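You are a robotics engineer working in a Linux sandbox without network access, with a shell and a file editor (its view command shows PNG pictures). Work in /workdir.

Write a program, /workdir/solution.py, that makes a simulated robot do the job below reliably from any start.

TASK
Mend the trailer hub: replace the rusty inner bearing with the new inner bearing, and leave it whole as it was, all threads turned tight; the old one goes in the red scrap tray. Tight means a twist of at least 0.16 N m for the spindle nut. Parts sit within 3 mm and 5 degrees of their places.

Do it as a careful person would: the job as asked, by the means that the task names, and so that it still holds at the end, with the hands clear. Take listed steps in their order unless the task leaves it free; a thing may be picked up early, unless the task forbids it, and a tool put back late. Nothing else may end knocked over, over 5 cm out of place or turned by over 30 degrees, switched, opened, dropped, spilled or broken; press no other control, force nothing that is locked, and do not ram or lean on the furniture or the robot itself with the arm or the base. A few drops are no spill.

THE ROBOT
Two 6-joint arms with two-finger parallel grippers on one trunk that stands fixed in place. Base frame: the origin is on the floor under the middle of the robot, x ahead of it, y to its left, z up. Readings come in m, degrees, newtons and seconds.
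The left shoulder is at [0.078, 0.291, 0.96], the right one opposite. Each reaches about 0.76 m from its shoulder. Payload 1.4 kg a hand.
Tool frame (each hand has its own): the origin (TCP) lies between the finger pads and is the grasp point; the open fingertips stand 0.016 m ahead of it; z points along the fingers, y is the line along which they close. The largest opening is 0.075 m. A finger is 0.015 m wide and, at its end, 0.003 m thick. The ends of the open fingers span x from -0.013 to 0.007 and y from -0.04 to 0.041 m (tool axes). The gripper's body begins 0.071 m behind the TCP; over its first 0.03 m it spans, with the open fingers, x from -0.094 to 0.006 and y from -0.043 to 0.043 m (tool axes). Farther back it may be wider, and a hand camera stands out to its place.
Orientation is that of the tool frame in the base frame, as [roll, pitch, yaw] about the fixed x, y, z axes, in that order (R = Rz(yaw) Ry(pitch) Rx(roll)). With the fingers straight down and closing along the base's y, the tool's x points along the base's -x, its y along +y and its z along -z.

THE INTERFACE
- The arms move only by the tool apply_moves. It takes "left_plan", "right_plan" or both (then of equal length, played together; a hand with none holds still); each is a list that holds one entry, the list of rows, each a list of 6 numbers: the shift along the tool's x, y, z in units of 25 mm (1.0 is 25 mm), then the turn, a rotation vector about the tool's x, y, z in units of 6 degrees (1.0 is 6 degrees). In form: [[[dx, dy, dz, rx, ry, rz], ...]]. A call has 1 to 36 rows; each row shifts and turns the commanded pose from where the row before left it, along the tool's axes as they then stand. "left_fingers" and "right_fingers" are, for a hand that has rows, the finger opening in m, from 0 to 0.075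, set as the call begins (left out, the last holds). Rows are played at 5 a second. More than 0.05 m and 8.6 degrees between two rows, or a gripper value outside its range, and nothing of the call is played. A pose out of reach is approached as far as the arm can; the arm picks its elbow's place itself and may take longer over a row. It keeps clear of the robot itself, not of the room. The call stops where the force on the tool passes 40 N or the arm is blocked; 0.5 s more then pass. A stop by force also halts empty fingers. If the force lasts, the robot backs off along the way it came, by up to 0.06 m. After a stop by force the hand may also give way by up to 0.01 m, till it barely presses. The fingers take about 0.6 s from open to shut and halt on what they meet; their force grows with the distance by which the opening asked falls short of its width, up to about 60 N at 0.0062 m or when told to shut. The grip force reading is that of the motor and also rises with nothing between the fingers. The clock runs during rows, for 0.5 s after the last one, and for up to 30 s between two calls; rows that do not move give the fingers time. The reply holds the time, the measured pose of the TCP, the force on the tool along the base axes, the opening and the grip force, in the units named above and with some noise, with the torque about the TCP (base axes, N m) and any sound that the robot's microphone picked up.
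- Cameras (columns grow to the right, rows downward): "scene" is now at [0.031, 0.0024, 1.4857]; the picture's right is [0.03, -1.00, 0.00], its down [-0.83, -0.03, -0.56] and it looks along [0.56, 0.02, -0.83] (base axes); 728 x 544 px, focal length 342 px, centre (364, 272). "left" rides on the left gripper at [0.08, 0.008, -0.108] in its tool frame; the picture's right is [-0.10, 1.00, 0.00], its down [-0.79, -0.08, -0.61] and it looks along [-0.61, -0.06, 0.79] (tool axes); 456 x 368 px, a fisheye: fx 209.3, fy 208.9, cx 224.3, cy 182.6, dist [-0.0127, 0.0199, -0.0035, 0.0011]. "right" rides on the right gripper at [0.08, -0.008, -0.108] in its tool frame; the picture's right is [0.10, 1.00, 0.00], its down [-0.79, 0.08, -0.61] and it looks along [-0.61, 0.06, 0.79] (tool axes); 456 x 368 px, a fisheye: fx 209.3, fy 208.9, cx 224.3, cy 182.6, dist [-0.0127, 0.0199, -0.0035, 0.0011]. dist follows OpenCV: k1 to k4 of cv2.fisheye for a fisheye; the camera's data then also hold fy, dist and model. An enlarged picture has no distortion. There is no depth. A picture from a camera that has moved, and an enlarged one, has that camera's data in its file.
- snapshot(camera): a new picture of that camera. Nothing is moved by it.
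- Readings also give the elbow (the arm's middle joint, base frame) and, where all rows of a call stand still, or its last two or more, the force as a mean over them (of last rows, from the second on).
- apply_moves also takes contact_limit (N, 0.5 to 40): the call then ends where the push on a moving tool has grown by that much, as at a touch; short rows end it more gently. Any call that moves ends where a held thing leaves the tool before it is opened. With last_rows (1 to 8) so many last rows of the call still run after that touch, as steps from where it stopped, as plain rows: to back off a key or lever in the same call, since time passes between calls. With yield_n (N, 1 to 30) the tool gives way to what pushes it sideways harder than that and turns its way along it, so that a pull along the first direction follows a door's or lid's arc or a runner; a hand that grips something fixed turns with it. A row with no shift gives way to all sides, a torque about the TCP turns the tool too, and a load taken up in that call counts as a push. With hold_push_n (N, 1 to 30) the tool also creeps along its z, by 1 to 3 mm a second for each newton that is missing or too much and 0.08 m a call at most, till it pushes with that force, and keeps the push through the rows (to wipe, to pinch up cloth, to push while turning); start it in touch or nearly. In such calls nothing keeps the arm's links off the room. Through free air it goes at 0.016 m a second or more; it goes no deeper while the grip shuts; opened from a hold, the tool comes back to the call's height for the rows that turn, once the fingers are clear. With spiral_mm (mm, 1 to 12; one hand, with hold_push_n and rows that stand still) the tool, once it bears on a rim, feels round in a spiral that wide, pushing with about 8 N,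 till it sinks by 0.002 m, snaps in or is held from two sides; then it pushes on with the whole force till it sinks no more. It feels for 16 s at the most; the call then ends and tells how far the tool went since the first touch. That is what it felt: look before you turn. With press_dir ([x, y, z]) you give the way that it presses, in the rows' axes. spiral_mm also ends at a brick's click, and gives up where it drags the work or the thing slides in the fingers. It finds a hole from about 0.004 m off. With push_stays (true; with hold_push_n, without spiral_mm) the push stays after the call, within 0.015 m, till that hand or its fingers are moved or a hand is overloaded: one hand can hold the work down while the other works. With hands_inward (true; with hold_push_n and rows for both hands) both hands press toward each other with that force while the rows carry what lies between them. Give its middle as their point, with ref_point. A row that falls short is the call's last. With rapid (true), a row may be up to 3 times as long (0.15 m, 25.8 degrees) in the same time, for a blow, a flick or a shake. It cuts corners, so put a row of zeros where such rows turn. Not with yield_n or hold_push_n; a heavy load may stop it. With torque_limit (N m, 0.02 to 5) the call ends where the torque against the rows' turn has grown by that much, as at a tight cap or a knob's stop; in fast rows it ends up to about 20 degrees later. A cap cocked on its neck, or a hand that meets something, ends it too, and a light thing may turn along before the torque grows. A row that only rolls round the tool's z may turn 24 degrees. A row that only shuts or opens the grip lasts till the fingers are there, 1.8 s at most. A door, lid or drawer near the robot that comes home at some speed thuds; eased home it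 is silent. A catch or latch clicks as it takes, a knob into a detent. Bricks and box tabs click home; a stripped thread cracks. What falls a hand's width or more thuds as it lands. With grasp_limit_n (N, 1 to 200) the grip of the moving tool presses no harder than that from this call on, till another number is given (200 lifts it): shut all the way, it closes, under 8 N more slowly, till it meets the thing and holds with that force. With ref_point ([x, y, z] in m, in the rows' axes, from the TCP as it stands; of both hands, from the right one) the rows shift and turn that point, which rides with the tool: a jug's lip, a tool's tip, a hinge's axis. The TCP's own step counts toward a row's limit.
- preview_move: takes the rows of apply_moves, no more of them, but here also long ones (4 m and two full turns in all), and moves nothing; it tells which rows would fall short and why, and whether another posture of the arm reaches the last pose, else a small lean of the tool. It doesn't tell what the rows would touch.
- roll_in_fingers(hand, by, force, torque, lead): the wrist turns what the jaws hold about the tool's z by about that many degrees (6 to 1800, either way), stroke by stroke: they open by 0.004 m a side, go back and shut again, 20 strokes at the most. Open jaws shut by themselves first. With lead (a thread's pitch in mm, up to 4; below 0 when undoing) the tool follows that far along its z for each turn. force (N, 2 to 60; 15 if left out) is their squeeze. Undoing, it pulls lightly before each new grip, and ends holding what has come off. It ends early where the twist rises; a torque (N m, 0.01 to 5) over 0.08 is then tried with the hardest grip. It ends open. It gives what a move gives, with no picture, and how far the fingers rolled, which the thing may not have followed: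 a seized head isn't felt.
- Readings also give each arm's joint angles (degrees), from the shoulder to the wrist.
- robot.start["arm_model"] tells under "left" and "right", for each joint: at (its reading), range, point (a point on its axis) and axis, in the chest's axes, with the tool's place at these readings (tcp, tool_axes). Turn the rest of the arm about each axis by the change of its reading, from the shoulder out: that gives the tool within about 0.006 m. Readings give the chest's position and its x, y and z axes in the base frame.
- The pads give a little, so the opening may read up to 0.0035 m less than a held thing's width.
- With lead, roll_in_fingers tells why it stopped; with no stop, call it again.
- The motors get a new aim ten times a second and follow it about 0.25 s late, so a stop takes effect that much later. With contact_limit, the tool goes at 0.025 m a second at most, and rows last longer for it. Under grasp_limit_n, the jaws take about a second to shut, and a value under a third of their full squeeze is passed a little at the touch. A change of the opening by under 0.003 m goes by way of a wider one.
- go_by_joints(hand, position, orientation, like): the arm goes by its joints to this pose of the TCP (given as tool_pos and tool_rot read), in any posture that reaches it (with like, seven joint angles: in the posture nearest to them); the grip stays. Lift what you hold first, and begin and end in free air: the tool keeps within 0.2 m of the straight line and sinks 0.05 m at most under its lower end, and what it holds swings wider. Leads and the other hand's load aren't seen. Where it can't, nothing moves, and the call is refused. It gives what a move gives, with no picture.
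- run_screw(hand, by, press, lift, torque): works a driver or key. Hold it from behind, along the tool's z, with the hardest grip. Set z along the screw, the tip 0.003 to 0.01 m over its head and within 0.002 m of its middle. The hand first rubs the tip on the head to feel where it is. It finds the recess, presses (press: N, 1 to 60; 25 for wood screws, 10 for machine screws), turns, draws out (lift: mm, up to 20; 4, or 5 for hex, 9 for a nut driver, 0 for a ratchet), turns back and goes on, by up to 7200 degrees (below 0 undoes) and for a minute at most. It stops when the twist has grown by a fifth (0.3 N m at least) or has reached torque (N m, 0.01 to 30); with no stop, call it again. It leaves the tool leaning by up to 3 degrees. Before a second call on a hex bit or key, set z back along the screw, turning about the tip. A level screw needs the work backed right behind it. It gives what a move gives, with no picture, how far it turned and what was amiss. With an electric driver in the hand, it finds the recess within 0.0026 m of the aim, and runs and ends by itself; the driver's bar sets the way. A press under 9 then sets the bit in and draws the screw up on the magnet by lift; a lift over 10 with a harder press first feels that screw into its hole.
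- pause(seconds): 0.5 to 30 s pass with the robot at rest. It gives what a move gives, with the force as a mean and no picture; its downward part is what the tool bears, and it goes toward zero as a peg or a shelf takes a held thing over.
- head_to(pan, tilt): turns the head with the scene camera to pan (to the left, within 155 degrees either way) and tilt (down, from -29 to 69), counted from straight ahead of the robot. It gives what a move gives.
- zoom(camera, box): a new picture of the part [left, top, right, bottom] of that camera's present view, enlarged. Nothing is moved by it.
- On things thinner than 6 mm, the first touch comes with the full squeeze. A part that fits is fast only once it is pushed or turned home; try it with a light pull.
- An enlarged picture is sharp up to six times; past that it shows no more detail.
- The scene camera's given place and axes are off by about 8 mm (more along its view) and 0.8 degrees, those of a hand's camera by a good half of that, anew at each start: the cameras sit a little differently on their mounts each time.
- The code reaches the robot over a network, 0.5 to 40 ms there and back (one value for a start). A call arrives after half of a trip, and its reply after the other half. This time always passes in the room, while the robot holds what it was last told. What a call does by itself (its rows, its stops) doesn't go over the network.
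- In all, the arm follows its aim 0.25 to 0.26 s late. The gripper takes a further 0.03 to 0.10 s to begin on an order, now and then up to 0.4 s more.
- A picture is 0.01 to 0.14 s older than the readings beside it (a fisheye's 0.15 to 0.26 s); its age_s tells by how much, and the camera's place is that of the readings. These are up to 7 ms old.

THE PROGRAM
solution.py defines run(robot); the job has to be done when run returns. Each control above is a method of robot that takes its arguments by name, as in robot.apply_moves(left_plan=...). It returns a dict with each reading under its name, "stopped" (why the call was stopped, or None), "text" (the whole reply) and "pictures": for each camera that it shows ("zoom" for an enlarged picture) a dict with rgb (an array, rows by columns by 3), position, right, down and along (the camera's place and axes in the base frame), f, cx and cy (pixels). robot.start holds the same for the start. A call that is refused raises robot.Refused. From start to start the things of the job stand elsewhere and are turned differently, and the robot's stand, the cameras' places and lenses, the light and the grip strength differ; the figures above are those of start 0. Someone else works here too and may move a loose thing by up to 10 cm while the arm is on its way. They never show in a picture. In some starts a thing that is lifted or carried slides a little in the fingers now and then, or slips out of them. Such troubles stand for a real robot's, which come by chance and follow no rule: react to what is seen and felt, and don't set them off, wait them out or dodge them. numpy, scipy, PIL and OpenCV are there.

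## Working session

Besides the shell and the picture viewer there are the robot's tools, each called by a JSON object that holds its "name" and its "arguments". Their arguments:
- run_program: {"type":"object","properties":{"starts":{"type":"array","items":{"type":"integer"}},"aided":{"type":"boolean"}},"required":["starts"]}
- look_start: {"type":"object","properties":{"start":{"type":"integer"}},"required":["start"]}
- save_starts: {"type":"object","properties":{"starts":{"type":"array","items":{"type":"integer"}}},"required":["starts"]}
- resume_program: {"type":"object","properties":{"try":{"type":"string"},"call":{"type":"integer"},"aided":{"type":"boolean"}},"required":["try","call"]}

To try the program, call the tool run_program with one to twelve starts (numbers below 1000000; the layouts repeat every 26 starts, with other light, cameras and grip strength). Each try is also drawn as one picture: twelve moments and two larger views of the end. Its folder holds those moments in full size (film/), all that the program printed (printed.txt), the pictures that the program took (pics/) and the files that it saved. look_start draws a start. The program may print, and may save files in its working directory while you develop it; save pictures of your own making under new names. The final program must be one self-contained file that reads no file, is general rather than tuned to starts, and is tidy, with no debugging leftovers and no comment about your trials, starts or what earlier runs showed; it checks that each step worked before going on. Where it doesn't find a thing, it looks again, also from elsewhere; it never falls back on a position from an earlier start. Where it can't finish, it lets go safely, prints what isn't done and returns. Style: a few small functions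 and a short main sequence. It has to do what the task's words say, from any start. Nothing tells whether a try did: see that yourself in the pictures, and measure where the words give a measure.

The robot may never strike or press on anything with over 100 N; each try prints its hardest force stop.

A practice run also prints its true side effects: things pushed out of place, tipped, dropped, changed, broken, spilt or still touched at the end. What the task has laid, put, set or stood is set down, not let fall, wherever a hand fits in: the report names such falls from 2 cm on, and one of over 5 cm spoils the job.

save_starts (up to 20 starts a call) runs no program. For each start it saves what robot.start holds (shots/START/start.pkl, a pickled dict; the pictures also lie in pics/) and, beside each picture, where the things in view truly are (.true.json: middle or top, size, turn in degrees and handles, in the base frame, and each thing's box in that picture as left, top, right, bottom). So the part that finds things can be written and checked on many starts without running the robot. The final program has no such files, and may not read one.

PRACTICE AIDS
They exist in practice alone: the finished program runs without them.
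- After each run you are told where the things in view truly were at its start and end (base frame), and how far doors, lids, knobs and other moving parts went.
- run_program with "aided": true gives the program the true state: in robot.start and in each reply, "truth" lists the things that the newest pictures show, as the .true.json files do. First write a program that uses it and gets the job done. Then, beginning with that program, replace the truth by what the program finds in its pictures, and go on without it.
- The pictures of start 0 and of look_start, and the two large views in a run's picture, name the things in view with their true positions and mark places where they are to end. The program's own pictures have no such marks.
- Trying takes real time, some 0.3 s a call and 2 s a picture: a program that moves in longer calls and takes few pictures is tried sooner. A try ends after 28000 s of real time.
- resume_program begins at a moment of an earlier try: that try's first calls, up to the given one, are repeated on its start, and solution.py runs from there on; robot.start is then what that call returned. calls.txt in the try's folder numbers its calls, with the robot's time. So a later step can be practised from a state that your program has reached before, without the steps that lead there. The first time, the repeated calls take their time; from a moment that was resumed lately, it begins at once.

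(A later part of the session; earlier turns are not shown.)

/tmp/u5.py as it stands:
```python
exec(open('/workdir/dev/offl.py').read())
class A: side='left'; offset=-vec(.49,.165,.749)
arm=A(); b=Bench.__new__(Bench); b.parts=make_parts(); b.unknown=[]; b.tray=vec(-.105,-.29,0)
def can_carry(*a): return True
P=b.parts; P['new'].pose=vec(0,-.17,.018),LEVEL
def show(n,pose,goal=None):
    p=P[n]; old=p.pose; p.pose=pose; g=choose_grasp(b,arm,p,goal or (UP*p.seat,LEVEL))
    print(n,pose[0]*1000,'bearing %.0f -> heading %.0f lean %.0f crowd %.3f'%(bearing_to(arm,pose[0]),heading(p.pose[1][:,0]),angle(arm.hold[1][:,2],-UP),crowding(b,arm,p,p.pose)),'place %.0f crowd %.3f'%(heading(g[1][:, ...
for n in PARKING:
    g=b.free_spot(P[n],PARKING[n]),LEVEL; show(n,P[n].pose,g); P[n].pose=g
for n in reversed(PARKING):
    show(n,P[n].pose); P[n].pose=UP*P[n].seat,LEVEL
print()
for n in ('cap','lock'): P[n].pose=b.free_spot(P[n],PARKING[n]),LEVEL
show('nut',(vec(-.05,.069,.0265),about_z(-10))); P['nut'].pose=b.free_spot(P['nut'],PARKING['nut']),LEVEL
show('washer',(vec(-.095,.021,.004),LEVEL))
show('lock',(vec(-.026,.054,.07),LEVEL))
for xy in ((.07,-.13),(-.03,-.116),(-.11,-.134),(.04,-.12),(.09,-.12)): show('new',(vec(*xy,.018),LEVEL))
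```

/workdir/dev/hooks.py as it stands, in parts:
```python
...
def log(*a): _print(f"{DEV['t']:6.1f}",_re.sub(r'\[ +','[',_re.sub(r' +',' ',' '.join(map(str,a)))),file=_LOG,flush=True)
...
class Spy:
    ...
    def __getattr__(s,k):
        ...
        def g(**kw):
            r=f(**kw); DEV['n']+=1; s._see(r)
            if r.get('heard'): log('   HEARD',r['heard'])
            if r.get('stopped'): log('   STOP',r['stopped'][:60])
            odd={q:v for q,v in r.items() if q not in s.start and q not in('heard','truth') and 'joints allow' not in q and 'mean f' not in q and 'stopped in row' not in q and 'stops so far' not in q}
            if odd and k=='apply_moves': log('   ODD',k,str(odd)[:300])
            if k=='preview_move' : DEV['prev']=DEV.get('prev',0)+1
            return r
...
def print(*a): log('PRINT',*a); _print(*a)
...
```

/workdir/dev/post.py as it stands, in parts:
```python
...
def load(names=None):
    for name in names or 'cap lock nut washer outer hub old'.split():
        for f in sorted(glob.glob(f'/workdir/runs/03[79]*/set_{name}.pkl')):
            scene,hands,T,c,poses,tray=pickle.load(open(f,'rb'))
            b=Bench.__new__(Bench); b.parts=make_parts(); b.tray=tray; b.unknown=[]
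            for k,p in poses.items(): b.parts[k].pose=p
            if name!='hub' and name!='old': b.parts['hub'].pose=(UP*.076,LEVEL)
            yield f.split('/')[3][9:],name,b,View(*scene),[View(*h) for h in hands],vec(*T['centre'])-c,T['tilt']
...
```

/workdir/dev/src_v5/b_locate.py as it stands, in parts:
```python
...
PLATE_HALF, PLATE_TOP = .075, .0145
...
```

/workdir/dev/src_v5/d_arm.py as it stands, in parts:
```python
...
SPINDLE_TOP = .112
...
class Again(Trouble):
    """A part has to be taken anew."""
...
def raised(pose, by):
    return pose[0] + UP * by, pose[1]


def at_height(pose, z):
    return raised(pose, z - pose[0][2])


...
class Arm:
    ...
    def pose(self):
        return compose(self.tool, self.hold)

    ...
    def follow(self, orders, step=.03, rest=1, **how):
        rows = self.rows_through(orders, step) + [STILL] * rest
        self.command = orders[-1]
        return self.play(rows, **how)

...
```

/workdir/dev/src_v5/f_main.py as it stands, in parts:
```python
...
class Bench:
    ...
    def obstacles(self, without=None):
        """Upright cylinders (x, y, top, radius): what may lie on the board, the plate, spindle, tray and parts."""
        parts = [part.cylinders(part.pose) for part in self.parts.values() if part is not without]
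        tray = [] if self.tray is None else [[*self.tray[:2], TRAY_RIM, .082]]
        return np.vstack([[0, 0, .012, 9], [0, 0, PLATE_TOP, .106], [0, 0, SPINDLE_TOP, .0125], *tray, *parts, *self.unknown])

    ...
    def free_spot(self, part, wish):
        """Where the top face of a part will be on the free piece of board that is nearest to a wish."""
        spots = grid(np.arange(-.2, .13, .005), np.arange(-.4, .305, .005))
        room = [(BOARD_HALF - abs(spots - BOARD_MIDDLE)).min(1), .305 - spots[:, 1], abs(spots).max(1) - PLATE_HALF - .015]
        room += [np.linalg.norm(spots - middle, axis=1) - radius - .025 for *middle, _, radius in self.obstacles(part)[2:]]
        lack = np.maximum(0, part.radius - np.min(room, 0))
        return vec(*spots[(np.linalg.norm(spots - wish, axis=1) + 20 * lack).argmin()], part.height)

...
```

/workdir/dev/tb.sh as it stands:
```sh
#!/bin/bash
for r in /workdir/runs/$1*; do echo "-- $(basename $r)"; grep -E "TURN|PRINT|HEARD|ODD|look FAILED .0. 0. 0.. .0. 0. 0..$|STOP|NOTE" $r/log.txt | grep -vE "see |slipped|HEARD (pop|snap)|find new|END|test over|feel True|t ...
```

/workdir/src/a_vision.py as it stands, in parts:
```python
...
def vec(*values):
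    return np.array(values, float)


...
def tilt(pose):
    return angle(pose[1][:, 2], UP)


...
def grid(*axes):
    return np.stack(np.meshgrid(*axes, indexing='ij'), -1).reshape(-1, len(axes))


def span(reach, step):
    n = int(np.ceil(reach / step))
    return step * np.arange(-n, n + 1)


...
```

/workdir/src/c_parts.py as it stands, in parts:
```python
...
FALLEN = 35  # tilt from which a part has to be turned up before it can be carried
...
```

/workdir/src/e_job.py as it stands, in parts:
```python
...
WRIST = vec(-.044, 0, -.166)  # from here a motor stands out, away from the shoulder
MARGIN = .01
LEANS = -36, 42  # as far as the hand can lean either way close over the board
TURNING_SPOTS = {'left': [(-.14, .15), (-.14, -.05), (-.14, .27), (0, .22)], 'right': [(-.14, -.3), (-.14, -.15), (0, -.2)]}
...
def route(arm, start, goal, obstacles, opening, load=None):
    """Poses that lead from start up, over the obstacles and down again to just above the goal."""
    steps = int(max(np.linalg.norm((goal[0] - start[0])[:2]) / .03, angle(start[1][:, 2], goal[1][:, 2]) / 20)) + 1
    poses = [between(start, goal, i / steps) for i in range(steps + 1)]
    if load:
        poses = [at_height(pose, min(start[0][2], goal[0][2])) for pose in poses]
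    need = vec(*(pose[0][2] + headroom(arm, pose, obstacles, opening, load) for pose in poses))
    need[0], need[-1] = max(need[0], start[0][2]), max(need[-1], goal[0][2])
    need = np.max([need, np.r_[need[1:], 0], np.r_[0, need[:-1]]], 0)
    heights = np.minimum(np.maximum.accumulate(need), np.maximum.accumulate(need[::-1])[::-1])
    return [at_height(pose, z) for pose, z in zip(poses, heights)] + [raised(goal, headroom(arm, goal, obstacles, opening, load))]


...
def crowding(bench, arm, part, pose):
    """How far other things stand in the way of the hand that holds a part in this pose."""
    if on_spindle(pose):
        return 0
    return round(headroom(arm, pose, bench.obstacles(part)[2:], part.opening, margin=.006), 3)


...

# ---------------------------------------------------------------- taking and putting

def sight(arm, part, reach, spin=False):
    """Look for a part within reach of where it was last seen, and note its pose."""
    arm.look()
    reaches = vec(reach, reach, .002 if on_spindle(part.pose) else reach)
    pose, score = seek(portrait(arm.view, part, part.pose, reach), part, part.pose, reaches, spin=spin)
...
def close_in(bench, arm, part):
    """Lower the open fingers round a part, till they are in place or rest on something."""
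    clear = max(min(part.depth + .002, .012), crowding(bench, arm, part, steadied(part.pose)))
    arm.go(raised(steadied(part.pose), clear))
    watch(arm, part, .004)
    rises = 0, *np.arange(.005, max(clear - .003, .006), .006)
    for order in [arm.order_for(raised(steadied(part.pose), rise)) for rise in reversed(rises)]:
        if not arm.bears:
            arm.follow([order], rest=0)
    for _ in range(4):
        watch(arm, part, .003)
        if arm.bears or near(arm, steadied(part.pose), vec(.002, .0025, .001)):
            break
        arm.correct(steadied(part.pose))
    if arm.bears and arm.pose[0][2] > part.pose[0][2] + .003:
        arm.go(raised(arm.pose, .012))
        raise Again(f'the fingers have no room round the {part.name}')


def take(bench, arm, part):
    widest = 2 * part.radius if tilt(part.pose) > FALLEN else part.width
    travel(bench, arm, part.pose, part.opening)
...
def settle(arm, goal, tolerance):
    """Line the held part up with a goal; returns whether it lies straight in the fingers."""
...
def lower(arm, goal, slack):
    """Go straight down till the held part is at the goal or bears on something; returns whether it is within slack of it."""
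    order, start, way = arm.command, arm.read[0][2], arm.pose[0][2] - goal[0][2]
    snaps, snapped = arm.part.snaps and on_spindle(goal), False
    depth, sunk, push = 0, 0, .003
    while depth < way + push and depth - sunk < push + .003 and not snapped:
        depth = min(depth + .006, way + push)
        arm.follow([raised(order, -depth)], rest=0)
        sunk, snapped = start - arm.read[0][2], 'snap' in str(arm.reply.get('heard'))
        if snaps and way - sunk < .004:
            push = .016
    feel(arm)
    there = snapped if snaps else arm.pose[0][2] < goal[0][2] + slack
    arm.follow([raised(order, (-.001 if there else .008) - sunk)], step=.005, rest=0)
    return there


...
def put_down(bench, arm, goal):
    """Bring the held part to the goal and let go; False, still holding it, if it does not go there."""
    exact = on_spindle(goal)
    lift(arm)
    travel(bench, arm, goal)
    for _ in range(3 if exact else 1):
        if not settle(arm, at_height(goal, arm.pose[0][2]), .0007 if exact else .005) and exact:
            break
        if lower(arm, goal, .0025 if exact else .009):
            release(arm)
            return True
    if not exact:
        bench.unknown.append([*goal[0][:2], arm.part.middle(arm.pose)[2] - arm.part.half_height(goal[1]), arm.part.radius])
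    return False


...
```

```bash
cd /workdir; cp -r src dev/src_v6; dev/tb.sh 045 120 40 | grep -v "PRINT left arm\|HEARD thud" | sed 's/ left / /; s/=== //; s/stopped in row//' | awk '!/look FAILED/ || !f; {f=/look FAILED/}' | head -95
```

```text
-- 045_start118
 286 inject out outer bearing [-45 35 143] y-12
 294 find outer bearing [-92 39 1] y180 true [-96.  37.  25] -96 159
 294 TURN outer bearing [-92 39 1] y180 tilt 159 pick y179 yY 89 -> [-179 288 7] y-96 tilt 159 yY 174 # 300
 340 find outer bearing [-178 288 -2] y-180 true [-177.  287.  18] -12 180
 340 TURN outer bearing [-178 288 -2] y-180 tilt 179 pick y-150 yY 120 -> [-151 110 20] y-101 tilt 102 yY 169 #
 386 find outer bearing [-136 149 15. ] y120 true [-135.  147.  18] -74 0
 624 PRINT the nut did not go to its place
 642 find nut [-108 -0 12] y-0 true [-106.  -1.  12] 120 0
 846 inject in lock [-28 49 135. ] y-8
 854 find lock [-60 170 -5] y-60 true [-62. 167. 12.] -47 180
 854 TURN lock [-60 170 -5] y-60 tilt 179 pick y180 yY 90 -> [-140 144 13] y-96 tilt 102 yY 174 # 1022
 869  look FAILED [0. 0. 0.] [0. 0. 0.]
 889 find lock [-137 142 -7] y-180 true [-139. 139. 12.] 36 180
 889 TURN lock [-137 142 -7] y-180 tilt 178 pick y180 yY 90 -> [-140 144 13] y-96 tilt 102 yY 174 # 1085
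 925 find lock [-136 142 -6] y120 true [-138. 140. 12.] 122 180
 925 TURN lock [-136 142 -6] y120 tilt 179 pick y180 yY 90 -> [-140 144 13] y-96 tilt 102 yY 174 # 1148
 962 find lock [-139. 135 -7] y-60 true [-140. 133. 12.] -146 180
 962 TURN lock [-139. 135 -7] y-60 tilt 179 pick y180 yY 90 -> [-140 144 13] y-96 tilt 102 yY 174 # 1215
 996 find lock [-139. 140 -7] y120 true [-140. 137. 12.] -58 180
 996 TURN lock [-139. 140 -7] y120 tilt 179 pick y180 yY 90 -> [-140 144 13] y-96 tilt 102 yY 174 # 1269
1032 find lock [-139 139 -8. ] y-60 true [-140. 136. 12.] 29 180
1032 TURN lock [-139 139 -8. ] y-60 tilt 179 pick y180 yY 90 -> [-140 144 13] y-96 tilt 102 yY 174 # 1326
1069 find lock [-140 139 -6] y-60 true [-141. 137. 12.] 111 180
1069 TURN lock [-140 139 -6] y-60 tilt 179 pick y180 yY 90 -> [-140 144 13] y-96 tilt 102 yY 174 # 1393
1104 find lock [-139 135 -7] y-60 true [-140. 132. 12.] -158 180
1104 TURN lock [-139 135 -7] y-60 tilt 179 pick y180 yY 90 -> [-140 144 13] y-96 tilt 102 yY 174 # 1447
1140 find lock [-137 140 -7] y-60 true [-138. 138. 12.] -74 180
1140 TURN lock [-137 140 -7] y-60 tilt 179 pick y180 yY 90 -> [-140 144 13] y-96 tilt 102 yY 174 # 1504
1159  STOP  1 hand: the force on the tool passed i
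1159 TURN lock [-135 138 -0] y-180 tilt 180 pick y-150 yY 120 -> [-140 144 13] y-96 tilt 102 yY 174 # 1528
1181 find lock [-136 139 -7] y120 true [-137. 136. 12.] -15 180
1181 TURN lock [-136 139 -7] y120 tilt 178 pick y180 yY 90 -> [-140 144 13] y-96 tilt 102 yY 174 # 1582
1218 find lock [-140 139 -6] y-60 true [-141. 137. 12.] 67 180
1218 PRINT Not finished: the lock keeps going astray
-- 045_start119
 466 inject in nut [-54 80. 110] y-1
 474 find nut [-57. 143 11] y-61 true [-56.  142.  12] 1 0
 678 inject in lock [-38 74 109] y-4
 686 find lock [-41 75 21] y120 true [-41. 74. 26.] -75 0
 722 PRINT the cap is not where it should be
 727 find cap [38. 275 49. ] y-0 true [37. 272. 53.] -47 0
-- 045_start120
  66 inject out lock [-35 69 116] y-21
  75 find lock [-61 113 8] y-0 true [-61. 113. 12.] 62 0
 290 inject out washer [-90 19 95] y-38
 299 find washer [-94 21 -0] y0 true [-95. 21. 4.] -98 0
 312  STOP  2 hand: the force on the tool passed i
 368 find hub [0 138 55] y0 true [3. 138. 53.] -90 0
 419  STOP  5 hand: the held thing left the tool; 
 469  look FAILED [0. 0. 0.] [0. 0. 0.]
 754  STOP  1 hand: the force on the tool passed i
-- 045_start121
 265 inject out washer [-90 20 97] y-26
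 274 find washer [-94 20 11] y133 true [-91. 20. 11.] -92 23
 451 inject in outer bearing [-49. 38. 136] y-21
 460 find outer bearing [-145. 95 14] y60 true [-145.  94.  18] -96 0
-- 045_start122
 248  STOP  8 hand: the held thing left the tool; 
 254 find nut [-75 145 11] y-139 true [-74.  146.  12] 43 180
 304 inject out washer [-62 15 119] y-35
 313 find washer [-63 16 59] y61 true [-61. 16. 62.] -90 0
 357 inject out outer bearing [-47 35. 142. ] y-33
 366 find outer bearing [-125 13 -2] y-0 true [-125.  12.  21] -28 171
 366 TURN outer bearing [-125 13 -2] y-0 tilt 171 pick y120 yY 30 -> [-152 128 18] y71 tilt 115 yY -19 # 425
 392 PRINT the outer bearing is not where it should be
 399 find outer bearing [-125 13 -2] y-1 true [-125.  12.  21] -28 171
 399 TURN outer bearing [-125 13 -2] y-1 tilt 171 pick y150 yY 60 -> [-152. 128 18] y70 tilt 115 yY -20 # 457
 427 PRINT the outer bearing is not where it should be
 476 find outer bearing [-125. 14 -3] y-60 true [-125.  12.  21] -28 171
 476 TURN outer bearing [-125. 14 -3] y-60 tilt 171 pick y90 yY 0 -> [-158. 111 18] y70 tilt 115 yY -20 # 537
 510  look FAILED [0. 0. 0.] [0. 0. 0.]
 523 find outer bearing [-142 147 14] y-60 true [-142.  146.  18] -6 0
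-- 045_start123
 463 inject in washer [-54 13 129] y-26
 471 find washer [-59 10 63] y-60 true [-56. 11. 62.] -92 0
 519 inject in nut [-52 73 112] y-0
 527 find nut [-53 143 12] y-60 true [-52.  143.  12] 0 0
```

```bash
cd /workdir; F='s/ Tz [^ ]*//; s/\| look.*//; s/\.[0-9]([] ,])/\1/g; s/ w 0\.0/ w/'; echo A; awk '$1>=606 && $1<=626' runs/045_start118/log.txt | sed -E "$F" | cut -c1-110| tail -32; echo B;  awk '$1>=1154 && $1<=1159.5' runs/045_start118/log.txt | sed -E "$F" | cut -c1-120; echo C; awk '$1>=308 && $1<=313' runs/045_start120/log.txt | sed -E "$F" | cut -c1-120; echo D; awk '$1>=750 && $1<=755' runs/045_start120/log.txt | sed -E "$F" | cut -c1-120; echo E;  awk '$1>=1020 && $1<=1027' runs/045_start118/log.txt | sed -E "$F" | cut -c1-120
```

```text
A
 606  see spind 0.60 [0 -0 136] y0 t[0 0. ] | err [-1 0 0] y120 t1 
 607 #770 l 1r [1. -0 131] y0 t[0 0. ] lag [-0 -1 0] F [-0 -0 -0] w291 58 
 608 #771 l 1r [1. -0 125] y0 t[0 0. ] lag [-0 -1 0] F [3 -1. 7. ] w291 57 
 608 #772 l 1r [0 -0 124] y0 t[-0. 0.] lag [-1. -2. 5] F [1 -0 12] w291 57 
 608  see spind 0.59 [1 -0 126] y0 t[-0 0] | err [-1 -0 0] y120 t1 
 610 #775 l 3r [1 -0 133] y0 t[0 0] lag [-1 -2 -1] F [-2 1 -0] w291 58 
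 610  see spind 0.59 [1 0. 131] y0 t[0 0] | err [-0 0. 1] y120 t0 
 611 #778 l 1r [0 -0 132] y0 t[0 0] lag [-1 -2 -1] F [6 -1 -0] w291 58 
 611  see spind 0.60 [0 0 131] y0 t[0 0] | err [-0 0 1] y120 t0 
 611 #781 l 1r [1 1 127] y0 t[0 0] lag [-0 -1 -0] F [-2 0 -0] w291 57 
 612 #782 l 1r [1 1 124] y0 t[-0 0] lag [-0 -1 2] F [2 -0 8. ] w291 57 
 613 #783 l 1r [1 0 122] y0 t[-0 0] lag [-1. -2. 7] F [-4 1 11] w291 58 
 613  see spind 0.61 [1 0 126] y0 t[-0 0] | err [-1 0 0] y120 t1 
 614 #786 l 4r [1 1 135] y0 t[0 0] lag [-1. -0 -0] F [4 -1 -0] w291 57 
 614  see spind 0.60 [0 0 133. ] y0 t[0 -0. ] | err [-0 -0 1] y120 t0 
 615 #789 l 1r [-0 0. 132] y0 t[0 -0] lag [-1 -1. -2] F [1 -0 -0] w291 57 
 615  see spind 0.59 [0. 0 132] y0 t[0 0] | err [-1. -0 0] y120 t0 
 616 #792 l 1r [0 -0 134] y0 t[0 0] lag [-0 -1 -2] F [-0 0 -0] w291 57 
 616  see spind 0.59 [0 0 135. ] y0 t[0 -0] | err [-1 -0 1] y120 t0 
 617 #795 l 1r [-0 0 135] y0 t[0 -0] lag [-1 -1 -1] F [3 -0 0] w291 57 
 617  see spind 0.61 [0 1 135] y0 t[-0. -0] | err [-0 0 1] y120 t0 
 618 #798 l 1r [0 1 135] y-0 t[-0 -0] lag [-1. -0 -2] F [3. -0 -0] w291 57 
 618  see spind 0.61 [0. 1 135] y-0 t[-0 -0] | err [-1. 0 0] y120 t1 
 619 #801 l 1r [0 -0 137] y-0 t[-0 -0. ] lag [-0 -1. -0] F [-5 2 -1] w291 57 
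 620 #802 l 1r [1. 0 132] y-0 t[0. -0] lag [-0. -0 0] F [-2 1 -0] w291 58 
 621 #803 l 1r [0 -0 127] y-0 t[-0 -0] lag [-0 -1. 1] F [0 0 0] w291 58 
 621 #804 l 1r [0 0 124] y-0 t[-0 -0] lag [-0 -0 4] F [2 -0 8] w291 58 
 622 #805 l 1r [0 -0. 123. ] y-0 t[-0 0. ] lag [-0 -0 9] F [0 -0 15] w291 57 
 622  see spind 0.58 [1 0 125] y-0 t[0 0] | err [-0 0 1] y120 t0 
 624 #808 l 4r [1 1 132] y-0 t[0 0] lag [-0 0 -1] F [-4 2. -1] w291 58 
 624 PRINT the spindle nut did not go to its place
 625 #809 l 5r [-0 0 142] y-0 t[0 0. ] lag [-1 0 -3] F [0 -0 -1] w291 58 
B
1154 #1509 l 2r [-138 139 10] y-180 t[0 -0. ] lag [-0 1 -0] F [0 0 1] w445 0 
1154  see nut l 0.72 [-136 137. -0] y180 t[0. -0] | err [1 -1. -12] y-74 t180 
1155 #1512 l 1r [-136 137 3] y-180 t[-0 -0] lag [-0 1 -1] F [-0 1. -0] w445 0 
1156 #1513 l 1r [-135 136 -0] y-180 t[0. -0] lag [0 1. 0] F [-2 0. 6. ] w445 0 
1156  see nut l 0.71 [-135 137 -0] y180 t[-0 0. ] | err [2 -0 -12] y-74 t180 
1157 #1516 l 1r [-136 137. 0] y-180 t[-0 -0] lag [0 0 0] F [-2 -0 6. ] w445 0 
1157  see nut l 0.70 [-135 137 -0] y180 t[0 -0] | err [2 -0 -12] y-74 t180 
1158 #1519 l 1r [-136 137 0] y-180 t[-0. -0] lag [0. 0 1] F [-3 0 4] w445 0 
1158  see nut l 0.71 [-135 138 -0] y-180 t[-0 0] | err [2 0 -12] y-74 t180 
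1159  STOP stopped in row 1 (left hand): the force on the tool passed i
1159 #1522 l 1r [-133 139 0] y-179 t[0 0. ] lag [0. 0. 0.] F [-1 0 0] w33 0 {'grasp_limit_n': 55}
1159 PRINT left arm: stopped in row 1 (left hand): the force on the tool passed its limit at 40 N (the readings are from
1159 === TURN left nut lock [-135 138 -0] y-180 t[-0 0] tilt 180 pick [-135 138 -0] y-150 t[-0. -0.] yY 120 -> ('[-140 1
C
 310 #322 l 16r [-94 24 28] y-38 t[0. -0] lag [1 0 0] F [-0 -0 0] w557 0 
 310  see washe 0.70 [-94. 19 3] y-38 t[-0 0] | err [1. -1 -0] y-98 t0 
 312  STOP stopped in row 2 (left hand): the force on the tool passed i
 312 #325 l 2r [-92 22 15] y-37 t[-0. -0] lag [0. 0. 0.] F [-5 0 6] w554 0 
 312 PRINT left arm: stopped in row 2 (left hand): the force on the tool passed its limit at 45 N (the readings are from
 312 === CARRY washer [-94. 19 3] y-18 t[-0 0] -> [-135. 30. 4.] y-41 t[0. 0.] lean 29 previews 2 call 327
D
 750 #908 l 12r [-130 254 31] y5 t[-0 0] lag [3 2. 6] F [1 0 0] w454 0 
 750  see nut l 0.78 [-130 251 10] y5 t[-0 0] | err [0 -0 -1] y88 t0 
 751 #911 l 2r [-129 251. 23] y5 t[-0 0] lag [3 1 8] F [-0 0 1] w454 0 
 751  see nut l 0.75 [-129 251 10. ] y5 t[-0 0] | err [1 -0 -2. ] y88 t0 
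 752 #914 l 1r [-130 251 14] y5 t[0 -0. ] lag [2 0 7] F [1 1. -0] w454 0 
 753 #915 l 1r [-130. 251 9] y5 t[0 -0] lag [3 0 8] F [-3 -0 13] w452 0 
 753  see nut l 0.68 [-129 252 10] y5 t[-0 0] | err [1 0 -1] y88 t0 
 754  STOP stopped in row 1 (left hand): the force on the tool passed i
 754 #918 l 1r [-129 252 10] y5 t[0 -0] lag [0. 0. 0.] F [-0 -0 0] w363 0 {'grasp_limit_n': 55}
 754 PRINT left arm: stopped in row 1 (left hand): the force on the tool passed its limit at 40 N (the readings are from
 754 === CARRY nut lock [-129 252 10] y27 t[-0 0] -> [0. 0. 116.] y-32 t[0. 0.] lean 17 previews 2 call 920
E
1020 #1285 l 19r [-140 145 36] y-97 t[-6 -55] lag [-1 -0 0] F [-1 -0 0] w256 58 
1020  see nut l 0.73 [-138 148 32. ] y-94 t[-5 -55] | err [-0 -4 -12. ] y3 t103 
1021 #1288 l 1r [-139. 145 33] y-94 t[-5 -55] lag [-0 -0 -0] F [-0 0 -0] w256 58 
1021  see nut l 0.74 [-139 146. 33] y-93 t[-5 -55] | err [-1 -6. -11] y3 t103 
1022 #1291 l 1r [-140 145 28] y-92 t[-5 -55] lag [-1 -1 -0] F [-1 -1 0] w256 58 
1022 #1292 l 1r [-140. 145 21] y-92 t[-5 -55] lag [-0 -1 -0] F [-1 -1 0] w256 58 
1023 #1293 l 1r [-139 145 16. ] y-92 t[-5 -55] lag [-0 -1 -0] F [-1 -0 1] w256 58 
1024 #1294 l 1r [-139 146. 10] y-93 t[-5 -55] lag [-0 -0 0] F [-1. -0 1. ] w256 58 
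1024  see nut l 0.74 [-138 145 12. ] y-92 t[-5 -55] | err [-0 -6 -11. ] y3 t103 
1025 #1297 l 1r [-138 145 12. ] y-92 t[-5 -55] lag [-0 -0 0] F [-0 0 1] w256 58 
1026 #1298 l 1r [-138 145 11] y-94 t[-5 -55] lag [-0 -0 0] F [-2 -0 0] w448 0 
1027 #1299 l 2r [-138 148 38. ] y85 t[4 43] lag [-0 -1 -2] F [0 0 -1. ] w448 0 
```

```bash
cd /workdir; python3 - <<'E'
s=open('src/e_job.py').read()
s=s.replace("LEANS = -36, 42","LEANS = -42, 42")
s=s.replace("MARGIN = .01\n","""# Upright cylinders (x, y, top, radius): the blue plate, and the board with what may lie on it unseen.
PLATE = grid(span(.06, .015), span(.06, .015), [PLATE_TOP], [.015])
GROUND = [[0, 0, .012, 9], [0, 0, PLATE_TOP, .106]]
MARGIN = .01
""")
s=s.replace('''    steps = int(max(np.linalg.norm((goal[0]''','''    obstacles = np.vstack([GROUND, obstacles])
    steps = int(max(np.linalg.norm((goal[0]''')
s=s.replace("bench.obstacles(part)[2:], part.opening, margin=.006), 3)","np.vstack([PLATE, bench.obstacles(part)]), part.opening, margin=.006), 3)")
s=s.replace('''        raise Again(f'the fingers have no room round the {part.name}')
''','''        raise Again(f'the fingers have no room round the {part.name}')
    for _ in range(3):
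        if arm.bears:
            arm.follow([raised(arm.command, .001)])
''')
s=s.replace("    depth, sunk, push = 0, 0, .003\n","    depth, sunk, push = 0, 0, .007 if tilt(goal) > FALLEN else .003\n")
s=s.replace('''    for _ in range(3 if exact else 1):
        if not settle(arm, at_height(goal, arm.pose[0][2]), .0007 if exact else .005) and exact:
''','''    for aside in AIMS if exact else AIMS[:1]:
        if not settle(arm, (vec(*goal[0][:2] + aside, arm.pose[0][2]), goal[1]), .0007 if exact else .005) and exact:
''')
s=s.replace('''# ---------------------------------------------------------------- taking and putting

''','''# ---------------------------------------------------------------- taking and putting

AIMS = .0012 * np.array([[0, 0], [0, 0], [-1, 0], [1, 0], [0, -1], [0, 1]])  # tried in turn if a part catches on the spindle


''')
open('src/e_job.py','w').write(s)
s=open('src/f_main.py').read()
s=s.replace('''(x, y, top, radius): what may lie on the board, the plate, spindle, tray and parts."""''','''(x, y, top, radius) round the spindle, the tray and the parts."""''')
s=s.replace("[[0, 0, .012, 9], [0, 0, PLATE_TOP, .106], [0, 0, SPINDLE_TOP, .0125],","[[0, 0, SPINDLE_TOP, .0125],")
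s=s.replace("self.obstacles(part)[2:]","self.obstacles(part)")
open('src/f_main.py','w').write(s)
E
grep -n "\[2:\]" src/*.py; sed -i "s/^show('washer'.*/show('washer',(vec(-.095,.021,.004),LEVEL)); arm.offset=-vec(.44,.065,.749); show('washer',(vec(-.095,.021,.004),LEVEL)); arm.offset=-vec(.49,.165,.749)/" /tmp/u5.py; python3 /tmp/u5.py | sed 's/  */ /g'; python3 - <<'E'
import glob,pickle,json,numpy as np
for d in sorted(glob.glob('/workdir/shots/*'),key=lambda d:int(d.split('/')[-1]))[:26]:
    T={}
    for f in glob.glob(d+'/pics/*.true.json'):
        j=json.load(open(f)); j=j if isinstance(j,list) else j.get('things',j)
        for t in j: T[t['name']]=t
    try:
        c=np.array(T['tall dust cap']['centre'])[:2]; print(d.split('/')[-1],c,((np.array(T['new inner bearing']['centre'])[:2]-c)*1000).round(),((np.array(T['red scrap tray']['centre'])[:2]-c)*1000).round(),end=' | ')
    except Exception as e: print(d.split('/')[-1],'?',end=' | ')
E
```

```text
src/a_vision.py:168:    return np.concatenate(parts).reshape(pixels.shape[:-1] + image.shape[2:])
cap [ 0. 0. 120.] bearing -17 -> heading -17 lean 17 crowd 0.000 place 22 crowd 0.000
lock [ 0. 0. 116.] bearing -17 -> heading -17 lean 17 crowd 0.000 place 25 crowd 0.000
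nut [ 0. 0. 110.] bearing -17 -> heading 0 lean 17 crowd 0.000 place -0 crowd 0.000
washer [ 0. 0. 90.] bearing -17 -> heading -17 lean 17 crowd 0.000 place -19 crowd 0.000
outer [ 0. 0. 86.] bearing -17 -> heading -17 lean 17 crowd 0.000 place -4 crowd 0.000
hub [ 0. 0. 76.] bearing -17 -> heading 0 lean 17 crowd 0.000 place 0 crowd 0.000
hub [ 0. 160. 53.] bearing 5 -> heading 0 lean 17 crowd 0.000 place 0 crowd 0.000
outer [-130. 105. 19.] bearing -4 -> heading -4 lean 17 crowd 0.000 place -17 crowd 0.000
washer [-135. 30. 4.] bearing -19 -> heading -19 lean 17 crowd 0.000 place -17 crowd 0.000
nut [-130. 180. 13.] bearing 11 -> heading -0 lean 17 crowd 0.000 place 0 crowd 0.000
lock [-130. 255. 12.] bearing 25 -> heading 25 lean 17 crowd 0.000 place -17 crowd 0.000
cap [-35. 275. 53.] bearing 22 -> heading 22 lean 17 crowd 0.000 place -17 crowd 0.000

nut [-50. 69. 26.5] bearing -9 -> heading -70 lean 38 crowd 0.013 place 0 crowd 0.000
washer [-95. 21. 4.] bearing -18 -> heading 2 lean 32 crowd 0.000 place -17 crowd 0.000
washer [-95. 21. 4.] bearing -38 -> heading 2 lean 32 crowd 0.000 place -32 crowd 0.000
lock [-26. 54. 70.] bearing -11 -> heading -91 lean 35 crowd 0.001 place -17 crowd 0.000
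new [ 70. -130. 18.] bearing -28 -> heading -28 lean 17 crowd 0.000 place -17 crowd 0.000
new [ -30. -116. 18.] bearing -32 -> heading -52 lean 17 crowd 0.000 place -17 crowd 0.000
new [-110. -134. 18.] bearing -41 -> heading -41 lean 17 crowd 0.000 place -17 crowd 0.000
new [ 40. -120. 18.] bearing -29 -> heading 31 lean 26 crowd 0.000 place -17 crowd 0.000
new [ 90. -120. 18.] bearing -26 -> heading -26 lean 17 crowd 0.000 place -17 crowd 0.000
0 [0.54  0.115] [ -48. -167.] [-105. -290.] | 1 [0.49  0.115] [  68. -199.] [ -83. -203.] | 2 [0.44  0.115] [  72. -157.] [-105. -290.] | 3 [0.54  0.165] [ -84. -157.] [-105. -290.] | 4 [0.49  0.115] [  62. -160.] [ -85. -227.] | 5 [0.54  0.165] [-111. -134.] [  26. -213.] | 6 [0.54  0.115] [ -44. -158.] [-105. -290.] | 7 [0.54  0.165] [  67. -121.] [-105. -290.] | 8 [0.49  0.165] [  11. -153.] [-114. -178.] | 9 [0.49  0.115] [  62. -149.] [-105. -290.] | 10 [0.49  0.165] [  -3. -254.] [-105. -290.] | 11 [0.54  0.165] [  39. -208.] [-105. -290.] | 12 [0.54  0.165] [ -29. -116.] [-105. -290.] | 13 [0.49  0.165] [  90. -120.] [-105. -290.] | 14 [0.54  0.165] [   2. -130.] [-105. -290.] | 15 [0.44  0.165] [  81. -155.] [-105. -290.] | 16 [0.44  0.065] [  58. -197.] [ -58. -275.] | 17 [0.49  0.115] [  28. -198.] [-103. -220.] | 18 [0.44  0.065] [   2. -150.] [ -38. -277.] | 19 [0.49  0.115] [  13. -215.] [-105. -290.] | 20 [0.54  0.165] [  38. -165.] [-105. -290.] | 21 [0.54  0.165] [   0. -198.] [-105. -290.] | 22 [0.54  0.165] [ -24. -135.] [-105. -290.] | 23 [0.49  0.115] [  67. -149.] [ -66. -260.] | 24 [0.54  0.165] [ -50. -161.] [-105. -290.] | 25 [0.54  0.165] [ -13. -232.] [-105. -290.] | 
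```

```bash
cd /workdir; ls; ls dev; ls src 2>/dev/null || ls dev/src; cat dev/mk.sh; wc -l src/* 2>/dev/null
```

```text
__pycache__
dev
pics
runs
shots
solution.py
src
start0
bias.py
brief.sh
collect_tail.py
drop_tail.py
drops.py
ev.sh
exp1.py
exp10.py
exp11.py
exp12.py
exp13.py
exp2.py
exp3.py
exp4.py
exp5.py
exp6.py
exp7.py
exp8.py
exp9.py
fit0.py
hooks.py
inject_tail.py
kin.py
lib0.py
mk.sh
mkresume.py
mont.py
off.py
offl.py
post.py
prof.py
rec.py
src_v1
src_v2
src_v3
src_v4
src_v5
src_v6
tb.sh
tumble2_tail.py
tumble_tail.py
tune.py
vis.py
a_vision.py
b_locate.py
c_parts.py
d_arm.py
e_job.py
f_main.py
#!/bin/bash
# dev build (with hooks); "dev/mk.sh final" builds the real program
cd /workdir
if [ "$1" = final ]; then cat src/*.py > solution.py; else cat src/*.py dev/hooks.py $1 > solution.py; fi
python3 -m py_compile solution.py && python3 -m pyflakes solution.py 2>/dev/null | grep -v "redefinition\|imported but" ; wc -l solution.py
  209 src/a_vision.py
  109 src/b_locate.py
  181 src/c_parts.py
  187 src/d_arm.py
  433 src/e_job.py
  212 src/f_main.py
 1331 total
```

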